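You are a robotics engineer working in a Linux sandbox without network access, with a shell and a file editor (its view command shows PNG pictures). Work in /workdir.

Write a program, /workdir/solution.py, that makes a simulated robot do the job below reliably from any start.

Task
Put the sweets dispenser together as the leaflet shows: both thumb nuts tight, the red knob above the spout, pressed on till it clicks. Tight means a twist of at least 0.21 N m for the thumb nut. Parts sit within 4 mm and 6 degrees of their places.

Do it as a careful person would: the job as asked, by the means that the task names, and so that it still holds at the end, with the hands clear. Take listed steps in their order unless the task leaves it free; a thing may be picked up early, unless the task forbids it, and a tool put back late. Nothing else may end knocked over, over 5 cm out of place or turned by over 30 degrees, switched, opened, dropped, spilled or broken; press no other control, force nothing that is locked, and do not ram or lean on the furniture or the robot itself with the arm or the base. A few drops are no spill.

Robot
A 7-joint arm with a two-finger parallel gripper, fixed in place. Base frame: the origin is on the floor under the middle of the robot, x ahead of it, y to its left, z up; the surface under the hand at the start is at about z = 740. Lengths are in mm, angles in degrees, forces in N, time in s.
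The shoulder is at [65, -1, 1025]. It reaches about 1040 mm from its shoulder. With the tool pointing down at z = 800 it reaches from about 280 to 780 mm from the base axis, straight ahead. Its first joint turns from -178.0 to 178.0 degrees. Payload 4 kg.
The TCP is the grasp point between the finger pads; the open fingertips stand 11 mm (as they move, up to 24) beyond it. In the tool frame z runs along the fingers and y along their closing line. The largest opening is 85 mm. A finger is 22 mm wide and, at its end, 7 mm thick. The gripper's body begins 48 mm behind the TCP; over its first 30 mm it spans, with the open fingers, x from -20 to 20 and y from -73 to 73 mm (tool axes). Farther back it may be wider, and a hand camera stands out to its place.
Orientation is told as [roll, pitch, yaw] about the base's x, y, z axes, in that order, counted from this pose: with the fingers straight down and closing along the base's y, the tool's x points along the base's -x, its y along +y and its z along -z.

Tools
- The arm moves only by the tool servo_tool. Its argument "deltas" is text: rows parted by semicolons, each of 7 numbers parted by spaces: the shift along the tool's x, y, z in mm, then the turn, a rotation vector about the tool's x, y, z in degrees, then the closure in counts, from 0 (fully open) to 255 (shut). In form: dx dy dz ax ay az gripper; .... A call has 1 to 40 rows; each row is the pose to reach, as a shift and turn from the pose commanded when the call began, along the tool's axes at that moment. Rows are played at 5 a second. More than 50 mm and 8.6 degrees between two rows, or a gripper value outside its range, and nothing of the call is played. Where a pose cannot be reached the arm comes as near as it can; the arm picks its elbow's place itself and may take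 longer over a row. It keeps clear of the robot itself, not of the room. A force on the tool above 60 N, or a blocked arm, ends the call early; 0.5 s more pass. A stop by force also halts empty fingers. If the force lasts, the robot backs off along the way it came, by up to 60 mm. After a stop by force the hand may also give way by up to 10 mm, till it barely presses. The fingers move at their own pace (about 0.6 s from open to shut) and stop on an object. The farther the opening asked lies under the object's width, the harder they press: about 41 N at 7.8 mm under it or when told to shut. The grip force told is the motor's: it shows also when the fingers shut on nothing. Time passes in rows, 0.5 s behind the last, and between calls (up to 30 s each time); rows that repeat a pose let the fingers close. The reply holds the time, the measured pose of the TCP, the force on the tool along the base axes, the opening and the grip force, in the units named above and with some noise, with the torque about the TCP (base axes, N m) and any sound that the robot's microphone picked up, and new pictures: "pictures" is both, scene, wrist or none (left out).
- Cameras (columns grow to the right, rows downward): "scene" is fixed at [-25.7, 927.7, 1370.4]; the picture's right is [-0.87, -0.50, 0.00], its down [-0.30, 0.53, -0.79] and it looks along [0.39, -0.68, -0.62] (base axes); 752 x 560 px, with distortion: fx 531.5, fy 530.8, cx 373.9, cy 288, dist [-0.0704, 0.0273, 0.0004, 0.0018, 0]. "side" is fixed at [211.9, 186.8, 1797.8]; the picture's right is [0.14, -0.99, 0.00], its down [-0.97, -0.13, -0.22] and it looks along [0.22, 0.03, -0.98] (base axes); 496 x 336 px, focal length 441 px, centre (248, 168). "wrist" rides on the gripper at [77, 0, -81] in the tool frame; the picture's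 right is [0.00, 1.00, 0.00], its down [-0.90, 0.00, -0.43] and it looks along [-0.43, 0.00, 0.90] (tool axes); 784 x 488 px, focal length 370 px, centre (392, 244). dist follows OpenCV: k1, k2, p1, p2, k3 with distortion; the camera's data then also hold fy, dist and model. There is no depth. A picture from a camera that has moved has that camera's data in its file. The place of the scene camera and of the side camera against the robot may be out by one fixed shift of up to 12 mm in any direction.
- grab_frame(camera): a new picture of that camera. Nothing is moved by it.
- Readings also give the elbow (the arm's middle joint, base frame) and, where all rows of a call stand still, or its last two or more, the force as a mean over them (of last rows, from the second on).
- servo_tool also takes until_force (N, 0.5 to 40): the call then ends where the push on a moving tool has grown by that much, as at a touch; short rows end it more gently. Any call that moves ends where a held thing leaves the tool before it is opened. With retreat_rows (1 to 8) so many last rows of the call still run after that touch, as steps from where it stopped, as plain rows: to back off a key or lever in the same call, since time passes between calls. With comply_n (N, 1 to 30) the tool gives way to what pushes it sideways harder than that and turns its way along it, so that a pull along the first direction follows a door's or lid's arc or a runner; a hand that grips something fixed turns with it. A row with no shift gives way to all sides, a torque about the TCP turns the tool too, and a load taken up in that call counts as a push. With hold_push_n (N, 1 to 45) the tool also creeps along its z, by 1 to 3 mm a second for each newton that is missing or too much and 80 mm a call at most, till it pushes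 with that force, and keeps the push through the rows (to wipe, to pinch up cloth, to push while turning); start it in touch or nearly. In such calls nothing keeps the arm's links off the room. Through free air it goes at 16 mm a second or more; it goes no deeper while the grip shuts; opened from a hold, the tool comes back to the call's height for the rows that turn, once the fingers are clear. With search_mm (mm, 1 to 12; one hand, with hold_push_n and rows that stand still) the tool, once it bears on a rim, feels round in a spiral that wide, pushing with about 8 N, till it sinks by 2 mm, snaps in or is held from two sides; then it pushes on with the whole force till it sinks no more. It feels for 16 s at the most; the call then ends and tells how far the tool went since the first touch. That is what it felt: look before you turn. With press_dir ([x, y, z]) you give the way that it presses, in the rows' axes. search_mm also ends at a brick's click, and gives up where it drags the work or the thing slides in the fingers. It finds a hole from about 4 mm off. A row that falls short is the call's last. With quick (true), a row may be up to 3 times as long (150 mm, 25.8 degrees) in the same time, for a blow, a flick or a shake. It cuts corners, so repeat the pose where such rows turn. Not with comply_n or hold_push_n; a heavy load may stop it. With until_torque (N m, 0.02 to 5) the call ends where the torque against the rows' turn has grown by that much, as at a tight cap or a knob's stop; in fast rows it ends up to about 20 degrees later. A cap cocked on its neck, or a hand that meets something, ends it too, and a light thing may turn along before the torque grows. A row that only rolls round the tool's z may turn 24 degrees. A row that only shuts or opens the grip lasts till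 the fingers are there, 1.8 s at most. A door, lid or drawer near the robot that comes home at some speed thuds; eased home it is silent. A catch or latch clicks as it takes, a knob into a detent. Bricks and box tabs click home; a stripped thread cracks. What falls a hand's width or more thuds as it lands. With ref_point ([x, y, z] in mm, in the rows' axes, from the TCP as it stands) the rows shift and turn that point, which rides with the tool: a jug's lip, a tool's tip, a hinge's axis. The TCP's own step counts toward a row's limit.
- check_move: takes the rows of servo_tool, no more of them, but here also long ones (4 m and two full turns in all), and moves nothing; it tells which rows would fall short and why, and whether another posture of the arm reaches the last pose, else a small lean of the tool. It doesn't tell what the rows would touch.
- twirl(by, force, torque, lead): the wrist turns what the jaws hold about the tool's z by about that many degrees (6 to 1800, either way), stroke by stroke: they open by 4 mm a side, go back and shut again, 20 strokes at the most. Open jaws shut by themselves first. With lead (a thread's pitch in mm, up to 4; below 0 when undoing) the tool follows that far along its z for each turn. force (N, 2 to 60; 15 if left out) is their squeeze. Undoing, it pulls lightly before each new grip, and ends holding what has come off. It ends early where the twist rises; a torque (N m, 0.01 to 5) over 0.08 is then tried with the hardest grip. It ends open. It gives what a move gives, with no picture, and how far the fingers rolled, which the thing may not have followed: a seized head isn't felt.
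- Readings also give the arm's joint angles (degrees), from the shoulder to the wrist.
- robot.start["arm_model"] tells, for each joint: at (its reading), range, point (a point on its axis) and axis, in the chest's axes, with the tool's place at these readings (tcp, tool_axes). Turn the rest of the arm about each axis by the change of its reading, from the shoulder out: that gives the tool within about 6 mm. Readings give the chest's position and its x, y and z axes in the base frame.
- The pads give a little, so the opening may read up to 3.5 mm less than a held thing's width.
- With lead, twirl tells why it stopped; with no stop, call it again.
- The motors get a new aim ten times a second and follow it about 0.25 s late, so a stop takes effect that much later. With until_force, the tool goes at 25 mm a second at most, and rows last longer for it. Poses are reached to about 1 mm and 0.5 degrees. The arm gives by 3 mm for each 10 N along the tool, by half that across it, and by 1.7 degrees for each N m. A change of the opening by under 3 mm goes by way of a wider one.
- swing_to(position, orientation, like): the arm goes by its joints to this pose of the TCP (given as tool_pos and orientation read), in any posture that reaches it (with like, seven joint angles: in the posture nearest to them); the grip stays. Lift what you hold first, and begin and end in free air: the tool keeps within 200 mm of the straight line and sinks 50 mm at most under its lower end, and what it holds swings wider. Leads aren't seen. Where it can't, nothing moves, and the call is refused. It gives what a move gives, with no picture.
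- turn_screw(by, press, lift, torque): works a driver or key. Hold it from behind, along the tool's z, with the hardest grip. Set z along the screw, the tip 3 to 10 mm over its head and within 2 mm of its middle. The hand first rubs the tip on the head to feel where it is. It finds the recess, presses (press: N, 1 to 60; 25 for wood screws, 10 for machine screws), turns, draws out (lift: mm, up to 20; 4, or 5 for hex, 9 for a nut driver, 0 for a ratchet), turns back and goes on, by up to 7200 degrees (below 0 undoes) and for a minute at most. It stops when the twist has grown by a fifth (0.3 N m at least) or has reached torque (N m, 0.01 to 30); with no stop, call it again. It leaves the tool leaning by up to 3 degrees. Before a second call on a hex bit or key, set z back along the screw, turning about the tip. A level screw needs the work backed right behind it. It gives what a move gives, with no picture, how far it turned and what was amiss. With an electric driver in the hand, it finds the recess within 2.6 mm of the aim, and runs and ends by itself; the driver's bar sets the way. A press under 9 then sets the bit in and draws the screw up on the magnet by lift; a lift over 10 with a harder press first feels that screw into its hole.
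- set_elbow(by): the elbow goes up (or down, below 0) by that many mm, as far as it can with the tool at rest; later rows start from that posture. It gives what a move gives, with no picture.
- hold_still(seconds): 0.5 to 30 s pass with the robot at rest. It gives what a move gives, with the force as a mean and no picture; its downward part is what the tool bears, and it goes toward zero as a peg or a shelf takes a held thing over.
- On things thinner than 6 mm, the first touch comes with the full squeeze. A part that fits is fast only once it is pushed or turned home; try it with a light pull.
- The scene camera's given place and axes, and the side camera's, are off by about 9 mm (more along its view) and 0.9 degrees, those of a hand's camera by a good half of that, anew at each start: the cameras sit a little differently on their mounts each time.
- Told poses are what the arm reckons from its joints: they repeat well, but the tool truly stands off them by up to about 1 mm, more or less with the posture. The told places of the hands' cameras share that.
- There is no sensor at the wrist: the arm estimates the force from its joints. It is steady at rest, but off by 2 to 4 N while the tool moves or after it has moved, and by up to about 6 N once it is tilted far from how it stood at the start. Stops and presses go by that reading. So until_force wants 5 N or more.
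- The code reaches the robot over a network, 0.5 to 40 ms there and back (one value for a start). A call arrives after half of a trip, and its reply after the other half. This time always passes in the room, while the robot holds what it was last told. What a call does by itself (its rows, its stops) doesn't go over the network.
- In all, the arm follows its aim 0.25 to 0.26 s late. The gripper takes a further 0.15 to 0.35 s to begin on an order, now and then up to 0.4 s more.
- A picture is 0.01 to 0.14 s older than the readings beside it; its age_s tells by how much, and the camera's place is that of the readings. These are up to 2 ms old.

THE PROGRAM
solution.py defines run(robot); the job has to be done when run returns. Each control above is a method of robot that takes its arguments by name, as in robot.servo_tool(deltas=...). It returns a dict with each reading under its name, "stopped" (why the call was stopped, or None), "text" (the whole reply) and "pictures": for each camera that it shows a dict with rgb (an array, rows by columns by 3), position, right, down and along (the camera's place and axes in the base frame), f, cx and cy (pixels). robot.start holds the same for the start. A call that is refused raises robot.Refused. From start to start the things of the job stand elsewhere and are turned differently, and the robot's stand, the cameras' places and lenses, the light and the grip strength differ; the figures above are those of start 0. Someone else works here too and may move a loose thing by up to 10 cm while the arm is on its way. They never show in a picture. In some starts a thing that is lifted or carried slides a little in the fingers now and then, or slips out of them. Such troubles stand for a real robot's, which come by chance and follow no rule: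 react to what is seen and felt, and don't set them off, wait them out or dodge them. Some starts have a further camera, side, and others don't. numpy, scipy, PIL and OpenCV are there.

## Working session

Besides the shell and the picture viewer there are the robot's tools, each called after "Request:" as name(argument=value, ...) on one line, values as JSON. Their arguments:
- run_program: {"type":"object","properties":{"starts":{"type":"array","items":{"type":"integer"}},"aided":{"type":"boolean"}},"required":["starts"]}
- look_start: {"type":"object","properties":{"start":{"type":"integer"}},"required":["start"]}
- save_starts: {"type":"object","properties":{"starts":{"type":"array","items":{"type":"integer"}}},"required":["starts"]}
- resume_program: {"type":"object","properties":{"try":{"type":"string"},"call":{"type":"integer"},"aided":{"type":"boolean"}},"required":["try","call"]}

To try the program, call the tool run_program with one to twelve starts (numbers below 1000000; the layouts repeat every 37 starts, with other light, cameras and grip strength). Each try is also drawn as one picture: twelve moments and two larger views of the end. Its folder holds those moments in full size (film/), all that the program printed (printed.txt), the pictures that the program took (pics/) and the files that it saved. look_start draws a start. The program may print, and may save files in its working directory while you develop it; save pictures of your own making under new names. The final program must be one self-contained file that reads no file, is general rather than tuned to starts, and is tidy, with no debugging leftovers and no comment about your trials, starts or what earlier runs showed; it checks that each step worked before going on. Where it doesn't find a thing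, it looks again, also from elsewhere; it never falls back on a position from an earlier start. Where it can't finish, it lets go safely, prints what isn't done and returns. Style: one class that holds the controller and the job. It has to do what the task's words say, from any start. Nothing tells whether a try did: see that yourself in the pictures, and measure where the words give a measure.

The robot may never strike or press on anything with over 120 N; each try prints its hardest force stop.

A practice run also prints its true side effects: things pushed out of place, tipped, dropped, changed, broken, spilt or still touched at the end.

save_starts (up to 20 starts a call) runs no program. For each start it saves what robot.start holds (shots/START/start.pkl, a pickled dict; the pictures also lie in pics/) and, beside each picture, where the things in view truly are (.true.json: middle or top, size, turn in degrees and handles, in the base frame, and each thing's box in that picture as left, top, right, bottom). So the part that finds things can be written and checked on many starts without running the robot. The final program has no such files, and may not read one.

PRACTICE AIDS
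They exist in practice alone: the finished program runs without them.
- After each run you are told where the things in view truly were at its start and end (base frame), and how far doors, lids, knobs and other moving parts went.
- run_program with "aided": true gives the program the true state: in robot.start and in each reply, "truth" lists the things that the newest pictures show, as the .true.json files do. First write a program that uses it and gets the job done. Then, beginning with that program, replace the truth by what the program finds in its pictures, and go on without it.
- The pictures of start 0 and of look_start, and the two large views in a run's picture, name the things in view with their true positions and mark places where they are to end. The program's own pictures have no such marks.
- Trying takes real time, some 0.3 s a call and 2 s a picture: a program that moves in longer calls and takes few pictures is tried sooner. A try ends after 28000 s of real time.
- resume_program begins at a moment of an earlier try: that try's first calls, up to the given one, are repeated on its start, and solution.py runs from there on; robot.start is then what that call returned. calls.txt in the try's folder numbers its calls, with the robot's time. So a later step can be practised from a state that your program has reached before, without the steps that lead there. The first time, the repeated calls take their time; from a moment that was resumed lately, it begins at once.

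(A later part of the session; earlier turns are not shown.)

```bash
cd /workdir && ls runs/007_start22/*.pkl | xargs -n1 basename | tr '\n' ' '; cat > dev/mont.py <<'E'
import pickle,cv2,numpy as np,sys,glob,os
def mont(files,out,half=(110,110),scale=2,cols=4,gain=None,cen=(392,244)):
    ims=[]
    for f in files:
        im=pickle.load(open(f,'rb'))['rgb'].astype(float)
        g=gain or 150/np.median(im.mean(2))
        im=np.clip(im*g,0,255).astype(np.uint8)[cen[1]-half[1]:cen[1]+half[1],cen[0]-half[0]:cen[0]+half[0]][::-1,::-1]
        im=cv2.resize(im,None,fx=scale,fy=scale,interpolation=cv2.INTER_CUBIC)
        cv2.putText(im,os.path.basename(f)[:-4],(3,14),0,.5,(255,0,255),1)
        ims.append(im)
    while len(ims)%cols: ims.append(ims[0]*0)
    cv2.imwrite(out,np.vstack([np.hstack(ims[i:i+cols]) for i in range(0,len(ims),cols)])[...,::-1])
if __name__=='__main__':
    mont(sys.argv[5:],'/workdir/dev/m.png',(int(sys.argv[1]),int(sys.argv[2])),float(sys.argv[3]),int(sys.argv[4]))
E
R=runs/007_start22; python3 dev/mont.py 125 110 1.9 4 $R/housing*{_0_0,_0_-35,_90_-35,25}.pkl $R/wheel*.pkl 2>&1 | tail -1
```

```text
baffle5_180_-35.pkl baffle5_180_0.pkl dish1_0_0.pkl dish1_0_25.pkl dish1_180_-35.pkl dish1_180_0.pkl dish1_180_25.pkl dish1_270_-35.pkl dish1_270_0.pkl dish1_90_0.pkl hopper4_261_-35.pkl hopper4_261_0.pkl hopper4_90_25.pkl housing2_0_0.pkl housing2_180_0.pkl housing2_270_-35.pkl housing2_270_0.pkl housing2_270_25.pkl housing2_90_0.pkl housing2_90_25.pkl truth.pkl wheel3_0_0.pkl wheel3_0_25.pkl wheel3_180_-35.pkl wheel3_180_0.pkl wheel3_270_0.pkl wheel3_90_-35.pkl wheel3_90_0.pkl FileNotFoundError: [Errno 2] No such file or directory: 'runs/007_start22/housing*_0_-35.pkl'
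```

```bash
cd /workdir && R=runs/007_start22; python3 dev/mont.py 125 110 1.9 4 $R/housing2_{0_0,90_0,270_-35,270_25}.pkl $R/wheel3_{0_0,0_25,90_-35,180_-35}.pkl $R/dish1_{0_25,180_-35,270_-35}.pkl $R/baffle5_180_-35.pkl
```

```text
(no output)
```

View /workdir/dev/m.png

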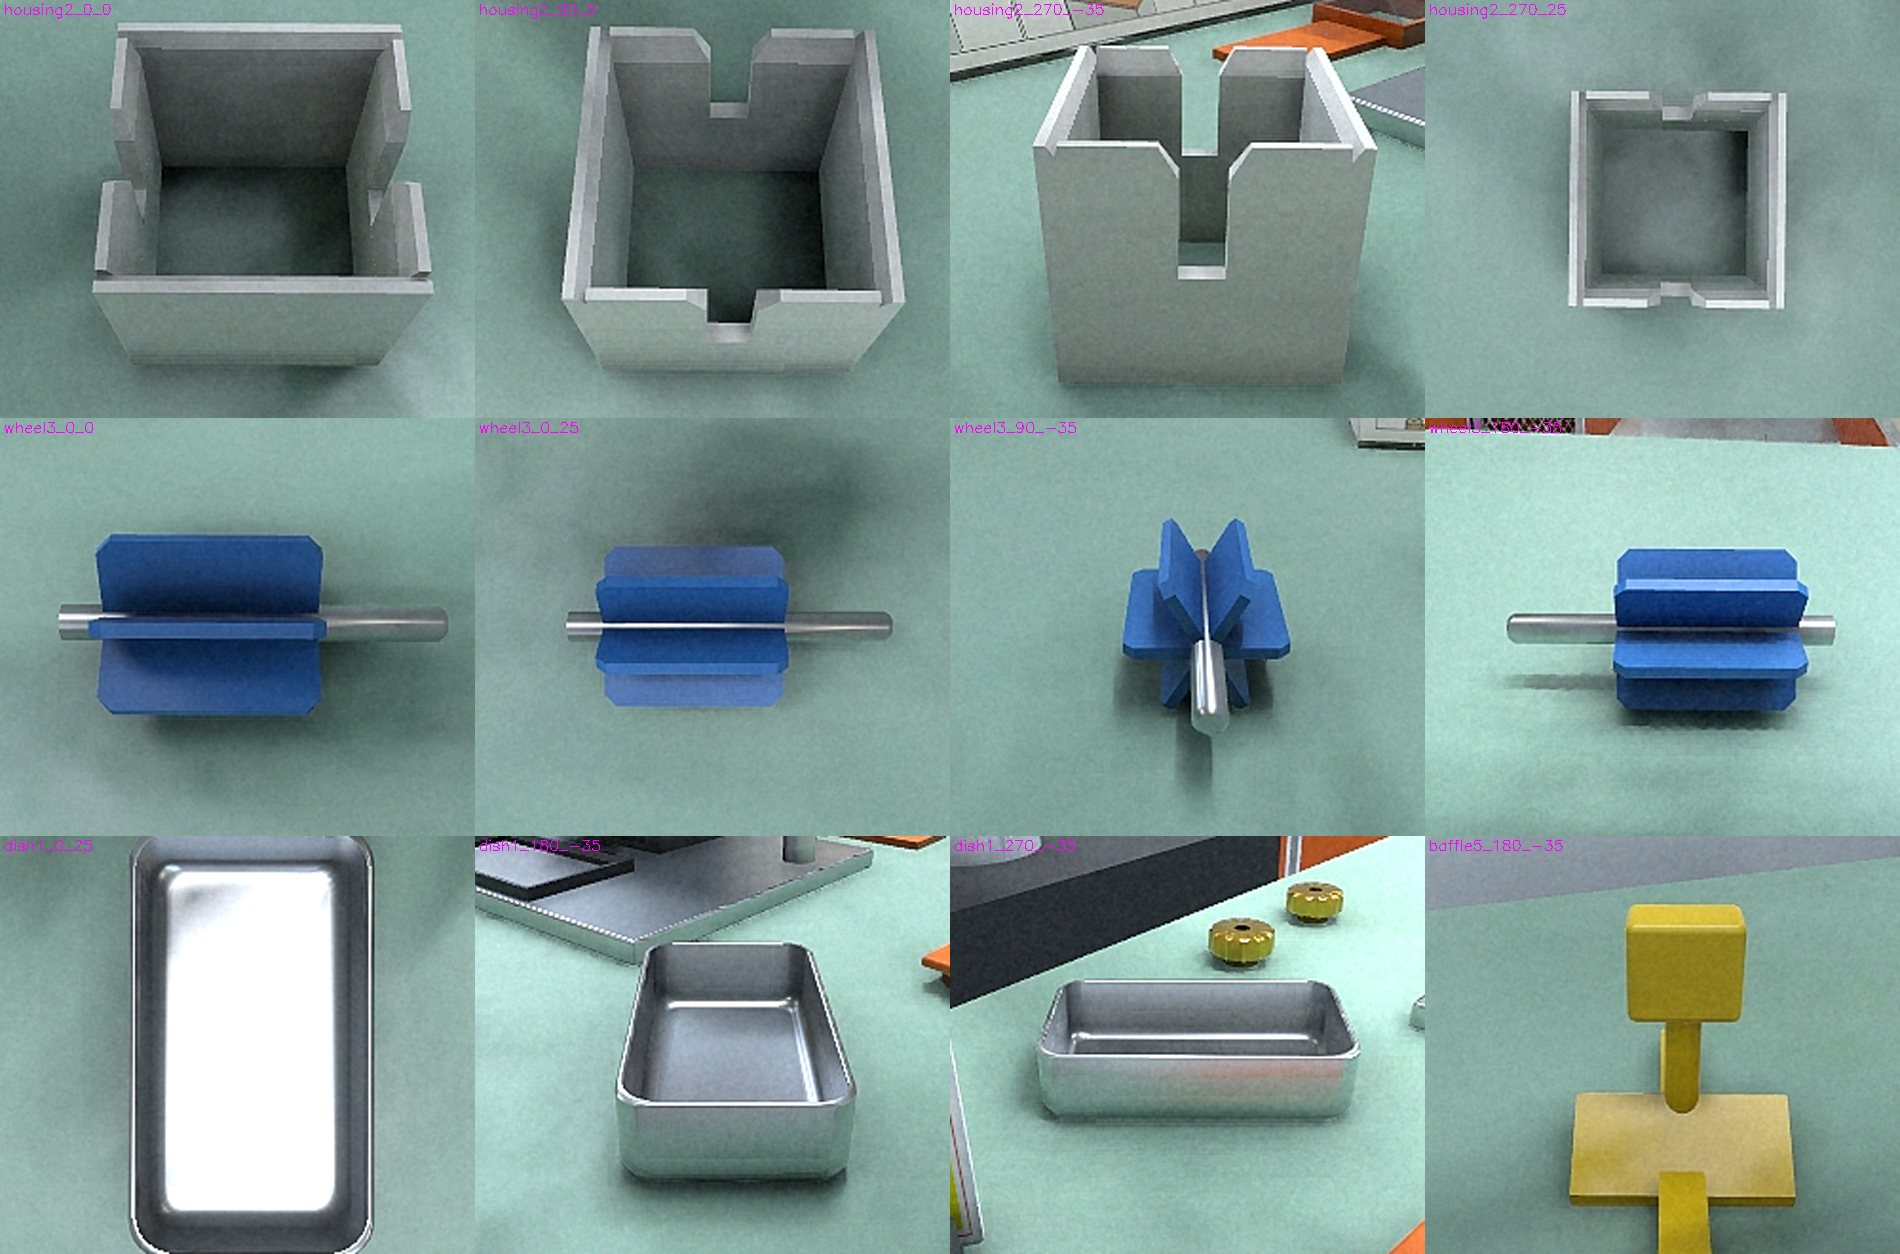

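```bash
cd /workdir && cat > dev/kin.py <<'E'
import numpy as np, cv2, pickle, math
from scipy.spatial.transform import Rotation as Rot
DOWN=np.diag([-1.,1.,-1.]); UP=np.array([0,0,1.])
def rot(v): return Rot.from_rotvec(v,degrees=True).as_matrix()
def rotvec(R): return Rot.from_matrix(R).as_rotvec(degrees=True)
def Rz(a): return rot([0,0,a])
def Ry(a): return rot([0,a,0])
def unit(v): v=np.asarray(v,float); return v/np.maximum(np.linalg.norm(v,axis=-1,keepdims=True),1e-12)
def wrap(a,m=360): return (a+m/2)%m-m/2
def hand(yaw,tilt=0): return Rz(yaw)@Ry(tilt)@DOWN
def split(R):
    ax=np.cross(-UP,R[:,2]); lean=unit(ax)*np.degrees(np.arctan2(np.linalg.norm(ax),-R[2,2]))
    M=rot(-lean)@R@DOWN
    return lean,np.degrees(np.arctan2(M[1,0],M[0,0]))
CAM=np.array([77.,0,-81]); ALONG=np.array([-0.4286,0,0.9035])
class K:
    def __init__(s,robot):
        s.r=robot; s.g=0; s.take(robot.start)
        m=robot.start['arm_model']; A=np.array(robot.start['chest axes']).T; c=np.array(robot.start['chest position'])
        s.at=np.array(m['at']); s.lim=np.array(m['range']); s.ax=unit(np.array(m['axis'])@A.T); s.pt=np.array(m['point'])@A.T+c
        s.p0=s.p.copy(); s.R0=s.R.copy()
    def take(s,r):
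        s.last=r; s.p=np.array(r['tool_pos'],float); s.R=Rot.from_euler('xyz',r['orientation'],degrees=True).as_matrix()@DOWN; s.q=np.array(r['joint angles'],float)
        return r
    def fk(s,q):
        n=len(q); R=np.tile(np.eye(3),(n,1,1)); t=np.zeros((n,3)); A=np.zeros((n,7,3)); P=np.zeros((n,7,3))
        for i in range(7):
            A[:,i]=R@s.ax[i]; P[:,i]=R@s.pt[i]+t
            R=R@rot((q[:,i,None]-s.at[i])*s.ax[i]); t=P[:,i]-R@s.pt[i]
        return R@s.p0+t,R@s.R0,A,P
    def ik(s,p,R,swivels=(0,-20,20,-40,40,-60,60),margin=4):
        a,b,c=[np.linalg.norm(v) for v in (s.pt[3]-s.pt[1],s.pt[5]-s.pt[3],s.p0-s.pt[5])]
        v=p-c*R[:,2]-np.r_[s.pt[0,:2],s.pt[1,2]]; L=np.linalg.norm(v)
        if not 235<L<a+b-2: return None,1e9
        u=v/L; n=unit(UP-u*u[2]); al=np.arccos((a*a+L*L-b*b)/(2*a*L)); sw=np.radians(swivels)[:,None]
        e=np.cos(al)*u+np.sin(al)*(np.cos(sw)*n+np.sin(sw)*np.cross(u,n)); f=(v-a*e)/b; y=unit(np.cross(e,f))
        def zyz(M):
            t=np.degrees(np.c_[np.arctan2(M[:,1,2],M[:,0,2]),np.arccos(np.clip(M[:,2,2],-1,1)),np.arctan2(M[:,2,1],-M[:,2,0])])
            return t,t*[1,-1,1]+[180,0,180]
        q4=np.degrees(np.arccos((e*f).sum(1)))[:,None]
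        sh=zyz(np.stack([np.cross(y,e),y,e],2)); wr=zyz(np.stack([np.cross(y,f),y,f],1)@R@np.diag([-1.,-1,1]))
        q=wrap(np.vstack([np.c_[i*[1,1,-1],q4,j*[-1,1,-1]] for i in sh for j in wr])); sw=np.tile(np.abs(swivels),4)
        for _ in range(5):
            P,Q,A,X=s.fk(q); err=np.c_[(p-P)/300,np.radians(rotvec(R@Q.transpose(0,2,1)))]
            J=np.concatenate([np.cross(A,P[:,None]-X)/300,A],2)
            q=wrap(q+np.degrees(J@np.linalg.solve(J.transpose(0,2,1)@J+1e-4*np.eye(6),err[...,None]))[...,0])
        room=np.minimum(q-s.lim[:,0],s.lim[:,1]-q)
        cost=sw+(np.maximum(0,25-room)**2).sum(1)/10+.3*np.abs(q[:,4])+.2*np.abs(q[:,2])
        cost[(room.min(1)<margin)|(np.linalg.norm(err,axis=1)>.01)]=1e9
        k=cost.argmin()
        return (q[k],cost[k]) if cost[k]<1e9 else (None,1e9)
    def txt(s,poses,g=None):
        g=s.g if g is None else g
        return '; '.join('%.2f %.2f %.2f %.3f %.3f %.3f %d'%(*(s.R.T@(p-s.p)),*rotvec(s.R.T@R),g) for p,R in poses)
    def line(s,p,R=None,step=40,turn=7,hold=2,**k):
        R=s.R if R is None else R; p=np.array(p,float); w=rotvec(s.R.T@R)
        n=max(1,math.ceil(max(np.linalg.norm(p-s.p)/step,np.linalg.norm(w)/turn)))
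        P=[(s.p+(p-s.p)*i/n,s.R@rot(w*i/n)) for i in range(1,n+1)]+[(p,R)]*hold
        return s.take(s.r.servo_tool(deltas=s.txt(P),**k))
    def swing(s,p,R):
        q,c=s.ik(p,R)
        if q is None: return None
        try: return s.take(s.r.swing_to(position=[float(v) for v in p],orientation=[float(v) for v in Rot.from_matrix(R@DOWN).as_euler('xyz',degrees=True)],like=[float(v) for v in q]))
        except s.r.Refused as e: print('refused',e); return None
    def snap(s,name,cam='wrist'):
        r=s.take(s.r.grab_frame(camera=cam)) if 0 else s.r.grab_frame(camera=cam)
        d=dict(r['pictures'][cam]); d.update(tool_pos=r.get('tool_pos',s.last['tool_pos']),orientation=r.get('orientation',s.last['orientation']),truth=r.get('truth'),joints=s.q,width=s.last['gripper_width'])
        pickle.dump(d,open(name+'.pkl','wb')); return d
    def campose(s,target,dist,R): return np.array(target,float)-dist*(R@ALONG)-R@CAM
E
cat > dev/e3.py <<'E'
def clear(T,p,R):
    pts=[[x,y,z] for x in(-20,20) for y in(-73,-45,0,45,73) for z in (-80,-48,-20)]+[[x,y,15] for x in (-11,11) for y in(-50,50)]+[[x,y,z] for x in(55,105) for y in(-25,25) for z in(-110,-60)]+[[x,y,z] for x in(-80,90) for y in(-45,0,45) for z in(-200,-150,-100)]+[[x,y,z] for x in(-45,45) for y in(-45,45) for z in(-250,-300,-350)]
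    P=np.array(pts,float)@R.T+p
    if P[:,2].min()<760: return False
    for t in T:
        sz=np.array(t['size'],float)
        if t['tilt']>45: sz=np.array([90,90,42.])
        q=(P-t['centre'])@Rz(t['yaw'])
        if (np.abs(q)<sz/2+18).all(1).any(): return False
    return True
def run(robot):
    b=K(robot)
    T=robot.start['truth']
    pickle.dump(T,open('truth.pkl','wb'))
    print(robot.grab_frame(camera='scene').keys())
    k=0
    for t in T:
        if t['name'] in('leaflet','ticket rest'): continue
        k+=1
        if k==9: continue
        c=np.array(t['centre'])
        d={'dispenser stand':260,'sweets hopper':220,'thumb nut':135,'dispenser knob':135}.get(t['name'],165)
        views=[(y,tl) for y in (0,90,180,270) for tl in (25,0,-45)]
        if t['name'] in('thumb nut','dispenser knob'): views=[(y,tl) for y in (0,180,90) for tl in (25,0,-45)]
        if t['name']=='dispenser stand': views+=[(y,-20) for y in (45,135,225,315)]
        top=0
        for y,tilt in views:
            if tilt==25 and top: continue
            R=hand(t['yaw']+y,tilt)
            for dd in (d,d+30,d+60,d+100):
                p=b.campose(c,dd,R)
                ok=all(clear(T,p+[0,0,h],R) for h in (0,40,80,120,160))
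                if ok: break
            hi=np.r_[p[:2],max(p[2],1020)]
            if not ok or b.ik(p,R)[1]>150 or b.ik(hi,R)[1]>150 or np.hypot(*(p-R[:,2]*310)[:2])<230: continue
            b.line(np.r_[b.p[:2],max(b.p[2],1020)],hold=0)
            t0=b.last['t']
            if not b.swing(hi,R): continue
            print(t['name'],y,tilt,'swing %.1f s'%(b.last['t']-t0),np.round(b.q-b.ik(hi,R)[0]),np.round(b.p-hi,1))
            b.line(p,R,hold=3)
            if np.linalg.norm(b.p-p)>2: print(b.last['text'])
            top+=tilt==25
            b.snap('%s%d_%d_%d'%(t['name'].split()[-1],k,y,tilt))
    b.line(np.r_[b.p[:2],max(b.p[2],1020)],hold=0)
E
cat dev/kin.py dev/e3.py > solution.py
cat > dev/t.py <<'E'
import sys; sys.path.insert(0,'/workdir/dev')
from kin import *
import time
class F: pass
for s in (0,3,9,12,22):
    f=F(); f.start=pickle.load(open(f'/workdir/shots/{s}/start.pkl','rb')); k=K(f)
    t=time.time(); print(k.q,*[np.round(v,1) for v in k.ik(k.p,k.R)],time.time()-t)
    d=pickle.load(open('/workdir/runs/007_start22/wheel3_90_-35.pkl','rb')); print('  fk err',k.fk(np.array([d['joints']]))[0]-d['tool_pos'])
E
python3 dev/t.py
```

```text
[ 74.9  19.   -4.9  82.3   1.6  79.  100.2] [ 7.830e+01  1.880e+01  1.000e-01  8.240e+01 -0.000e+00  7.890e+01
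  1.017e+02] 0.0 0.0025746822357177734
  fk err [[-0.67556361  0.66828051  0.18914352]]
[-29.   24.2 -68.6  80.2  22.4  90.3 142.4] [ 1.540e+01  1.200e+01  1.000e-01  8.170e+01 -1.000e-01  8.620e+01
  1.646e+02] 21.5 0.004979133605957031
  fk err [[-0.35232495  0.42899431  0.27330061]]
[  15.7   15.4   39.1   94.1  -10.    74.1 -154.8] [ -14.3   13.8    0.    93.    -0.    73.2 -165.6] 24.5 0.002732992172241211
  fk err [[-0.5159337   0.14094855  0.07630524]]
[127.5 -52.7  74.   94.9  50.9  99.7 128.7] [  38.3   17.7   54.    94.7  -14.8   75.2 -161.7] 49.0 0.0023169517517089844
  fk err [[-0.20074347  0.26849127  0.27233488]]
[  55.1   31.8   94.3   90.5  -31.7   91.8 -141.2] [  43.2   15.    59.4   90.2  -13.    82.2 -162.9] 52.4 0.002474546432495117
  fk err [[-0.50413967  0.13895686  0.09959332]]
```

Request:
run_program(starts=[17], aided=true)

```text
start 17: the program ran to its end; ended at 579 s after 238 calls; force stops 0; side effects: none; picture: runs/008_start17/film.png
truly, at the start (base frame, mm): catch dish middle [523.0, -335.0, 751.0], turned -46.0 degrees; wheel housing middle [365.0, -247.0, 766.0], turned 81.0 degrees; paddle wheel middle [447.0, 168.0, 759.0], turned -41.0 degrees; sweets hopper middle [601.0, 259.0, 797.0], turned -91.0 degrees; hopper baffle middle [471.0, -547.0, 770.0], turned -4.0 degrees; hopper lid middle [619.0, -61.0, 754.0], turned -95.0 degrees; sweets ticket middle [533.0, -441.0, 770.0], turned -86.0 degrees; thumb nut middle [675.0, 77.0, 747.0], turned -35.0 degrees; thumb nut middle [384.0, -383.0, 747.0], turned -70.0 degrees; dispenser knob middle [320.0, -444.0, 752.0], turned -117.0 degrees; ticket rest middle [535.0, -441.0, 748.0], turned -86.0 degrees; dispenser stand middle [476.0, -80.0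, 808.0], turned -90.0 degrees
truly, at the end (base frame, mm): catch dish middle [523.0, -335.0, 751.0], turned -46.0 degrees; wheel housing middle [365.0, -247.0, 766.0], turned 81.0 degrees; paddle wheel middle [447.0, 168.0, 759.0], turned -41.0 degrees; sweets hopper middle [601.0, 259.0, 797.0], turned -91.0 degrees; hopper baffle middle [471.0, -547.0, 770.0], turned -4.0 degrees; hopper lid middle [619.0, -61.0, 754.0], turned -95.0 degrees; sweets ticket middle [533.0, -441.0, 770.0], turned -86.0 degrees; thumb nut middle [675.0, 77.0, 747.0], turned -35.0 degrees; thumb nut middle [384.0, -383.0, 747.0], turned -70.0 degrees; dispenser knob middle [320.0, -444.0, 752.0], turned -117.0 degrees; dispenser stand middle [476.0, -80.0, 808.0], turned -90.0 degrees; leaflet middle [829.0, -137.0, 873.0], turned -88.0 degrees
ing 4.6 s [ 0.  0.  1. -0. -1.  0.  0.] [0.1 0.1 0.1]
hopper lid 0 0 swing 2.0 s [-0. -0. -1.  0.  1. -0. -0.] [ 0.2  0.3 -0.2]
hopper lid 90 0 swing 14.2 s [ 1.  0.  1. -0. -0.  0.  0.] [ 0.3 -0.5  0.5]
hopper lid 180 0 swing 4.8 s [ 1. -0.  3.  0. -2. -0.  1.] [-0.  -0.3 -0.5]
hopper lid 270 0 swing 5.0 s [-1.  0. -2. -0.  1.  0. -1.] [-0.4 -0.2 -0.3]
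sweets ticket 0 0 swing 7.6 s [-0. -0. -1.  0.  1. -0. -0.] [-0.7 -0.   0.2]
sweets ticket 0 -45 swing 3.6 s [ 1. -0.  2. -0. -1. -0.  1.] [-0.2 -0.1  0.6]
sweets ticket 90 0 swing 11.6 s [ 0. -0.  3. -0. -3.  0.  1.] [ 0.  -0.1  0.8]
sweets ticket 90 -45 swing 3.3 s [ 0.  0.  1. -0. -0.  0.  0.] [ 0.1  0.  -0.1]
sweets ticket 180 25 swing 4.4 s [ 1. -0.  3.  0. -2. -1.  1.] [-0.2  0.   0.2]
sweets ticket 180 0 swing 2.5 s [-0.  0. -0. -0.  0. -0. -0.] [-0.2  0.  -0.4]
sweets ticket 270 0 swing 5.3 s [-0. -0. -1.  0.  1. -0. -0.] [-0.  -0.1  0.1]
thumb nut 0 0 swing 5.2 s [-1.  0. -2.  0.  2. -0. -1.] [-0.2  0.1 -0.2]
thumb nut 180 25 swing 10.8 s [ 1. -0.  2.  0. -1. -0.  1.] [-0.  -0.6  0. ]
thumb nut 180 0 swing 2.2 s [-0. -0. -0.  0.  0. -0. -0.] [ 0.3  0.5 -0.3]
thumb nut 90 0 swing 5.1 s [ 0.  0.  1. -0. -1.  0.  1.] [-0.2 -0.1  0.4]
dispenser knob 0 25 swing 13.9 s [-0. -0. -1.  0.  1. -0. -1.] [0.4 0.6 0.2]
dispenser knob 0 0 swing 2.0 s [-0.  0. -0. -0. -0.  0. -0.] [-0.  -0.  -0.5]
dispenser knob 180 0 swing 9.9 s [ 0. -0.  1.  0. -0. -0.  1.] [ 0.2  0.  -0.1]
dispenser knob 90 0 swing 5.9 s [ 2. -0.  3.  0. -2.  0.  1.] [-0.5 -0.  -0.6]
dispenser knob 90 -45 swing 4.2 s [ 1.  0.  1.  0. -1.  0.  1.] [-0.  -0.  -0.7]
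dispenser stand 0 25 swing 10.8 s [-2.  0. -3. -0.  1. -0. -1.] [ 0.2 -0.3  0.1]
dispenser stand 0 0 swing 2.1 s [-1.  0. -2. -0.  1.  0. -1.] [0.8 0.9 0.4]
dispenser stand 0 -45 swing 3.2 s [ 0.  0.  1. -0. -0.  0.  0.] [0.7 0.1 0. ]
dispenser stand 90 0 swing 11.4 s [ 4. -0.  4.  0. -1. -0.  1.] [-0.1  0.4 -0.6]
dispenser stand 180 0 swing 5.4 s [-0.  0. -0. -0.  0.  0. -0.] [ 0.4 -0.1 -0.5]
dispenser stand 180 -45 swing 2.6 s [-1. -0. -1.  0.  1. -1. -0.] [-0.4 -0.4 -0.9]
dispenser stand 270 0 swing 3.5 s [-0. -0. -0.  0. -0. -0.  0.] [-0.3  0.6 -0.4]
dispenser stand 45 -20 swing 5.9 s [ -9.   0. -10.  -0.   0.   0.  -1.] [ 0.1  0.5 -0.6]
dispenser stand 135 -20 swing 10.9 s [ 1.  0.  1.  0. -0. -0.  0.] [ 0.1  0.2 -1.2]
dispenser stand 225 -20 swing 3.9 s [-0.  0. -1. -0.  0. -0. -0.] [-0.1 -0.3 -0.9]
dispenser stand 315 -20 swing 3.9 s [-0. -0. -1.  0.  0. -0. -0.] [0.1 0.3 0. ]
```

```bash
cd /workdir && R=runs/008_start17; head -1 $R/printed.txt; ls $R/*.pkl | xargs -n1 basename | sed s/.pkl// | tr '\n' ' '; python3 dev/mont.py 240 200 1.3 3 $R/stand*_{0_25,0_-45,180_-45,90_0,45_-20,315_-20}.pkl; cp dev/m.png dev/m1.png; python3 dev/mont.py 240 200 1.3 3 $(ls $R/hopper*.pkl | head -6)
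```

```text
dict_keys(['stopped', 'text', 'taken', 'truth', 'pictures'])
baffle5_0_-45 baffle5_270_-45 baffle5_90_25 dish1_0_0 dish1_180_0 dish1_270_0 dish1_90_-45 dish1_90_0 dish1_90_25 hopper4_0_0 hopper4_0_25 hopper4_180_0 hopper4_270_0 hopper4_90_-45 hopper4_90_0 housing2_0_-45 housing2_0_0 housing2_0_25 housing2_180_0 housing2_270_0 housing2_90_0 knob10_0_0 knob10_0_25 knob10_180_0 knob10_90_-45 knob10_90_0 lid6_0_0 lid6_0_25 lid6_180_0 lid6_270_0 lid6_90_0 nut8_0_0 nut8_180_0 nut8_180_25 nut8_90_0 stand11_0_-45 stand11_0_0 stand11_0_25 stand11_135_-20 stand11_180_-45 stand11_180_0 stand11_225_-20 stand11_270_0 stand11_315_-20 stand11_45_-20 stand11_90_0 ticket7_0_-45 ticket7_0_0 ticket7_180_0 ticket7_180_25 ticket7_270_0 ticket7_90_-45 ticket7_90_0 truth wheel3_0_-45 wheel3_0_0 wheel3_0_25 wheel3_180_0 wheel3_270_0 wheel3_90_0 
```

View /workdir/dev/m1.png

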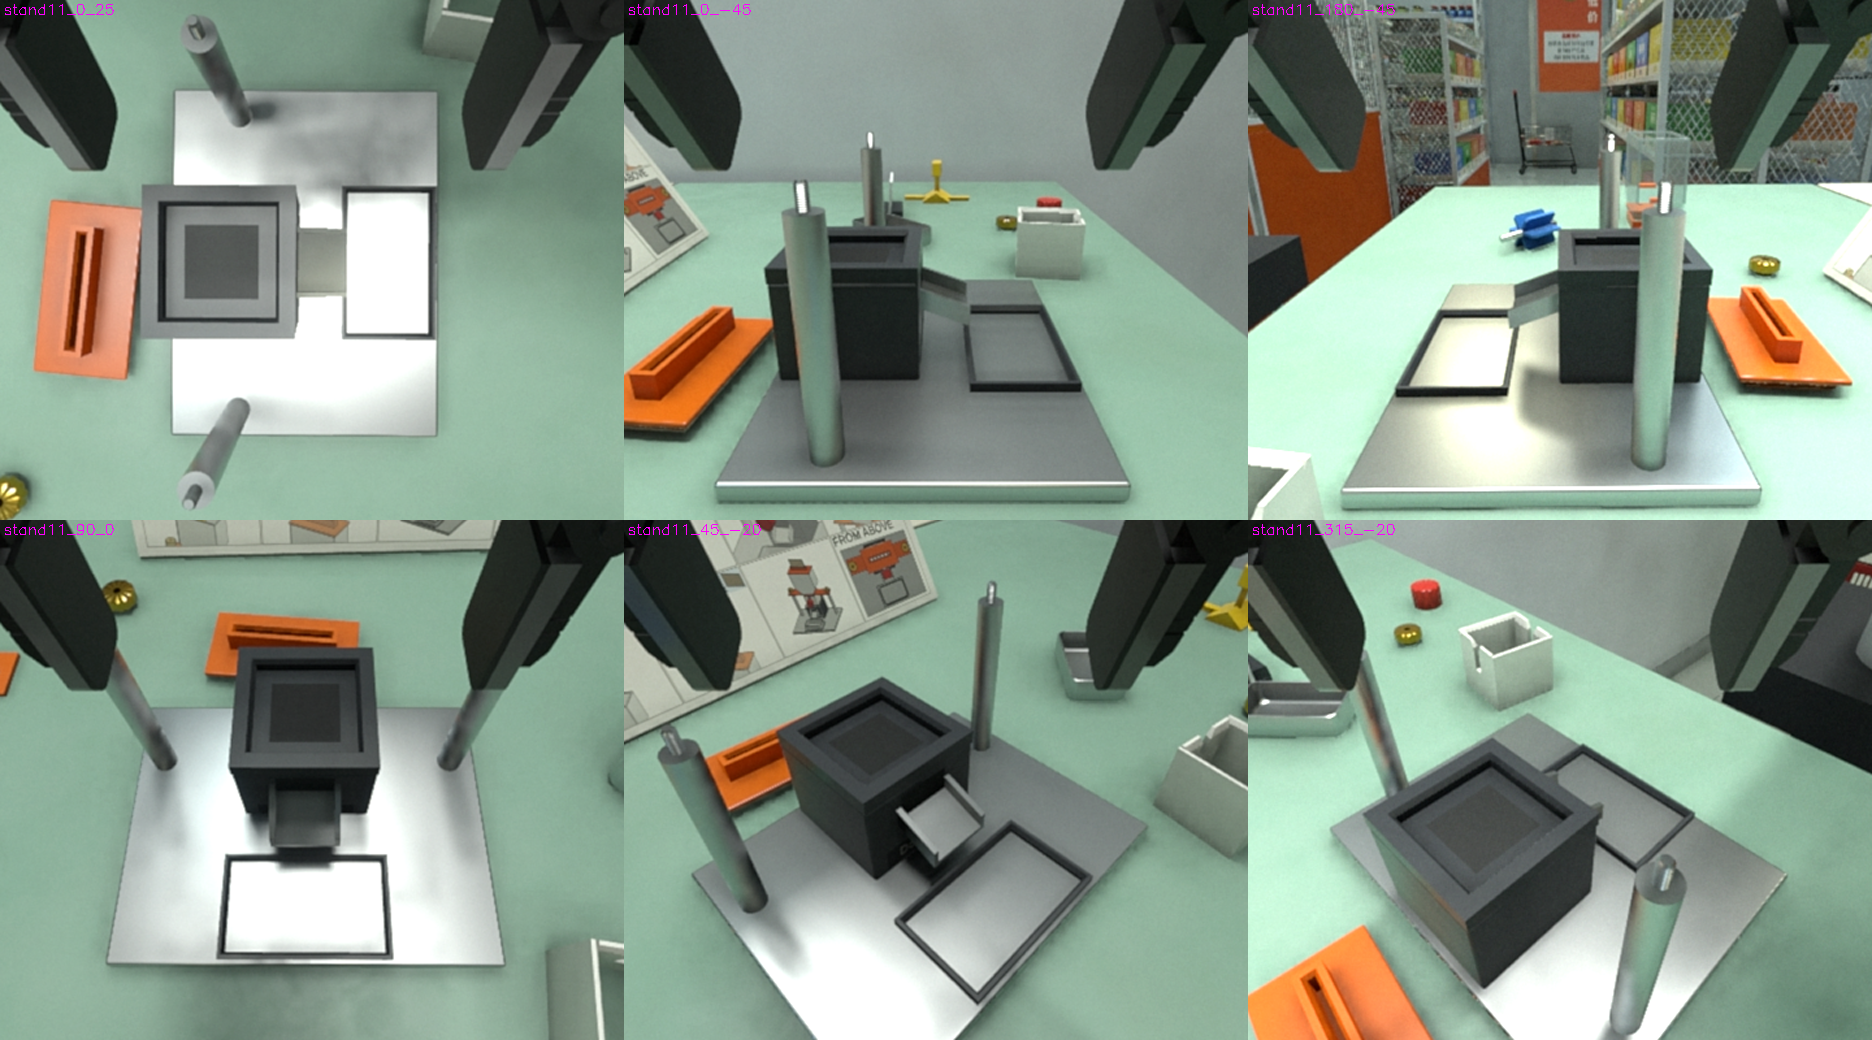

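View /workdir/dev/m.png

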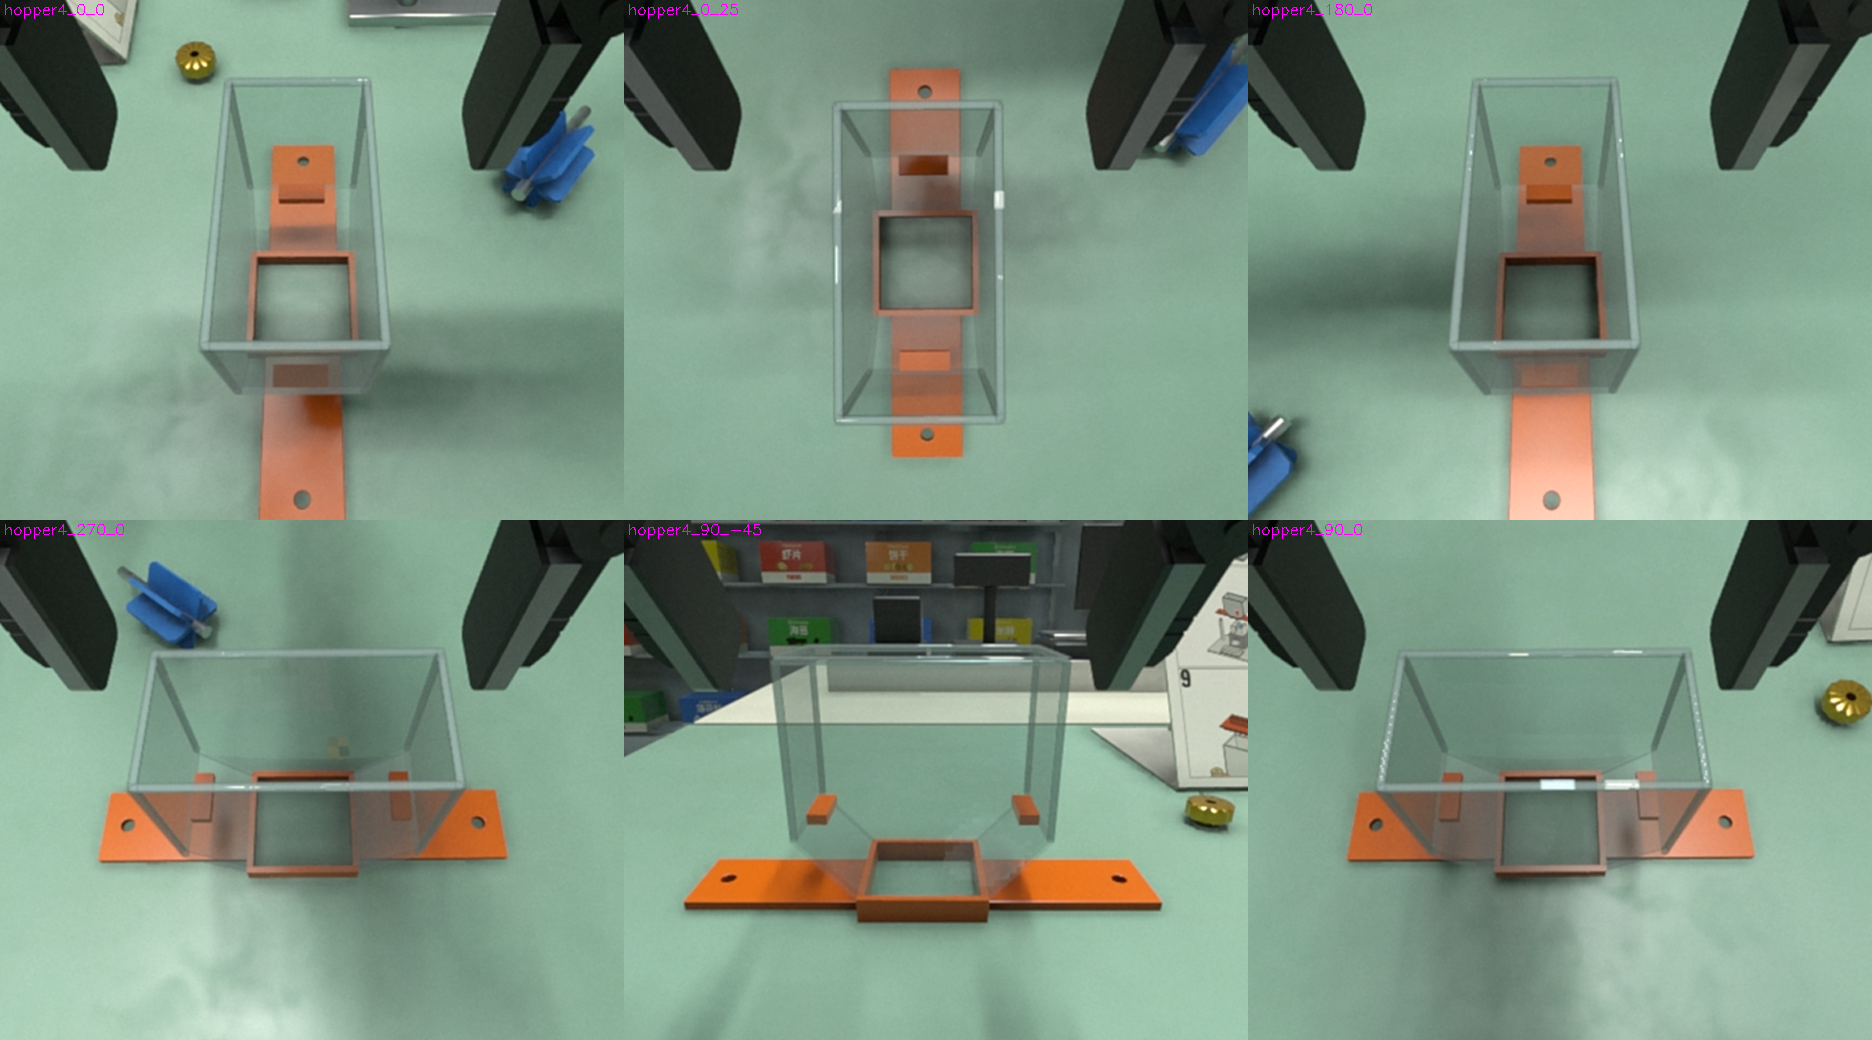

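```bash
cd /workdir && R=runs/008_start17; python3 dev/mont.py 150 125 1.55 4 $R/baffle*.pkl $R/lid6_{0_25,90_0}.pkl $R/ticket7_{0_-45,90_-45,90_0,180_25,270_0}.pkl $R/knob10_{90_-45,0_25}.pkl
```

```text
(no output)
```

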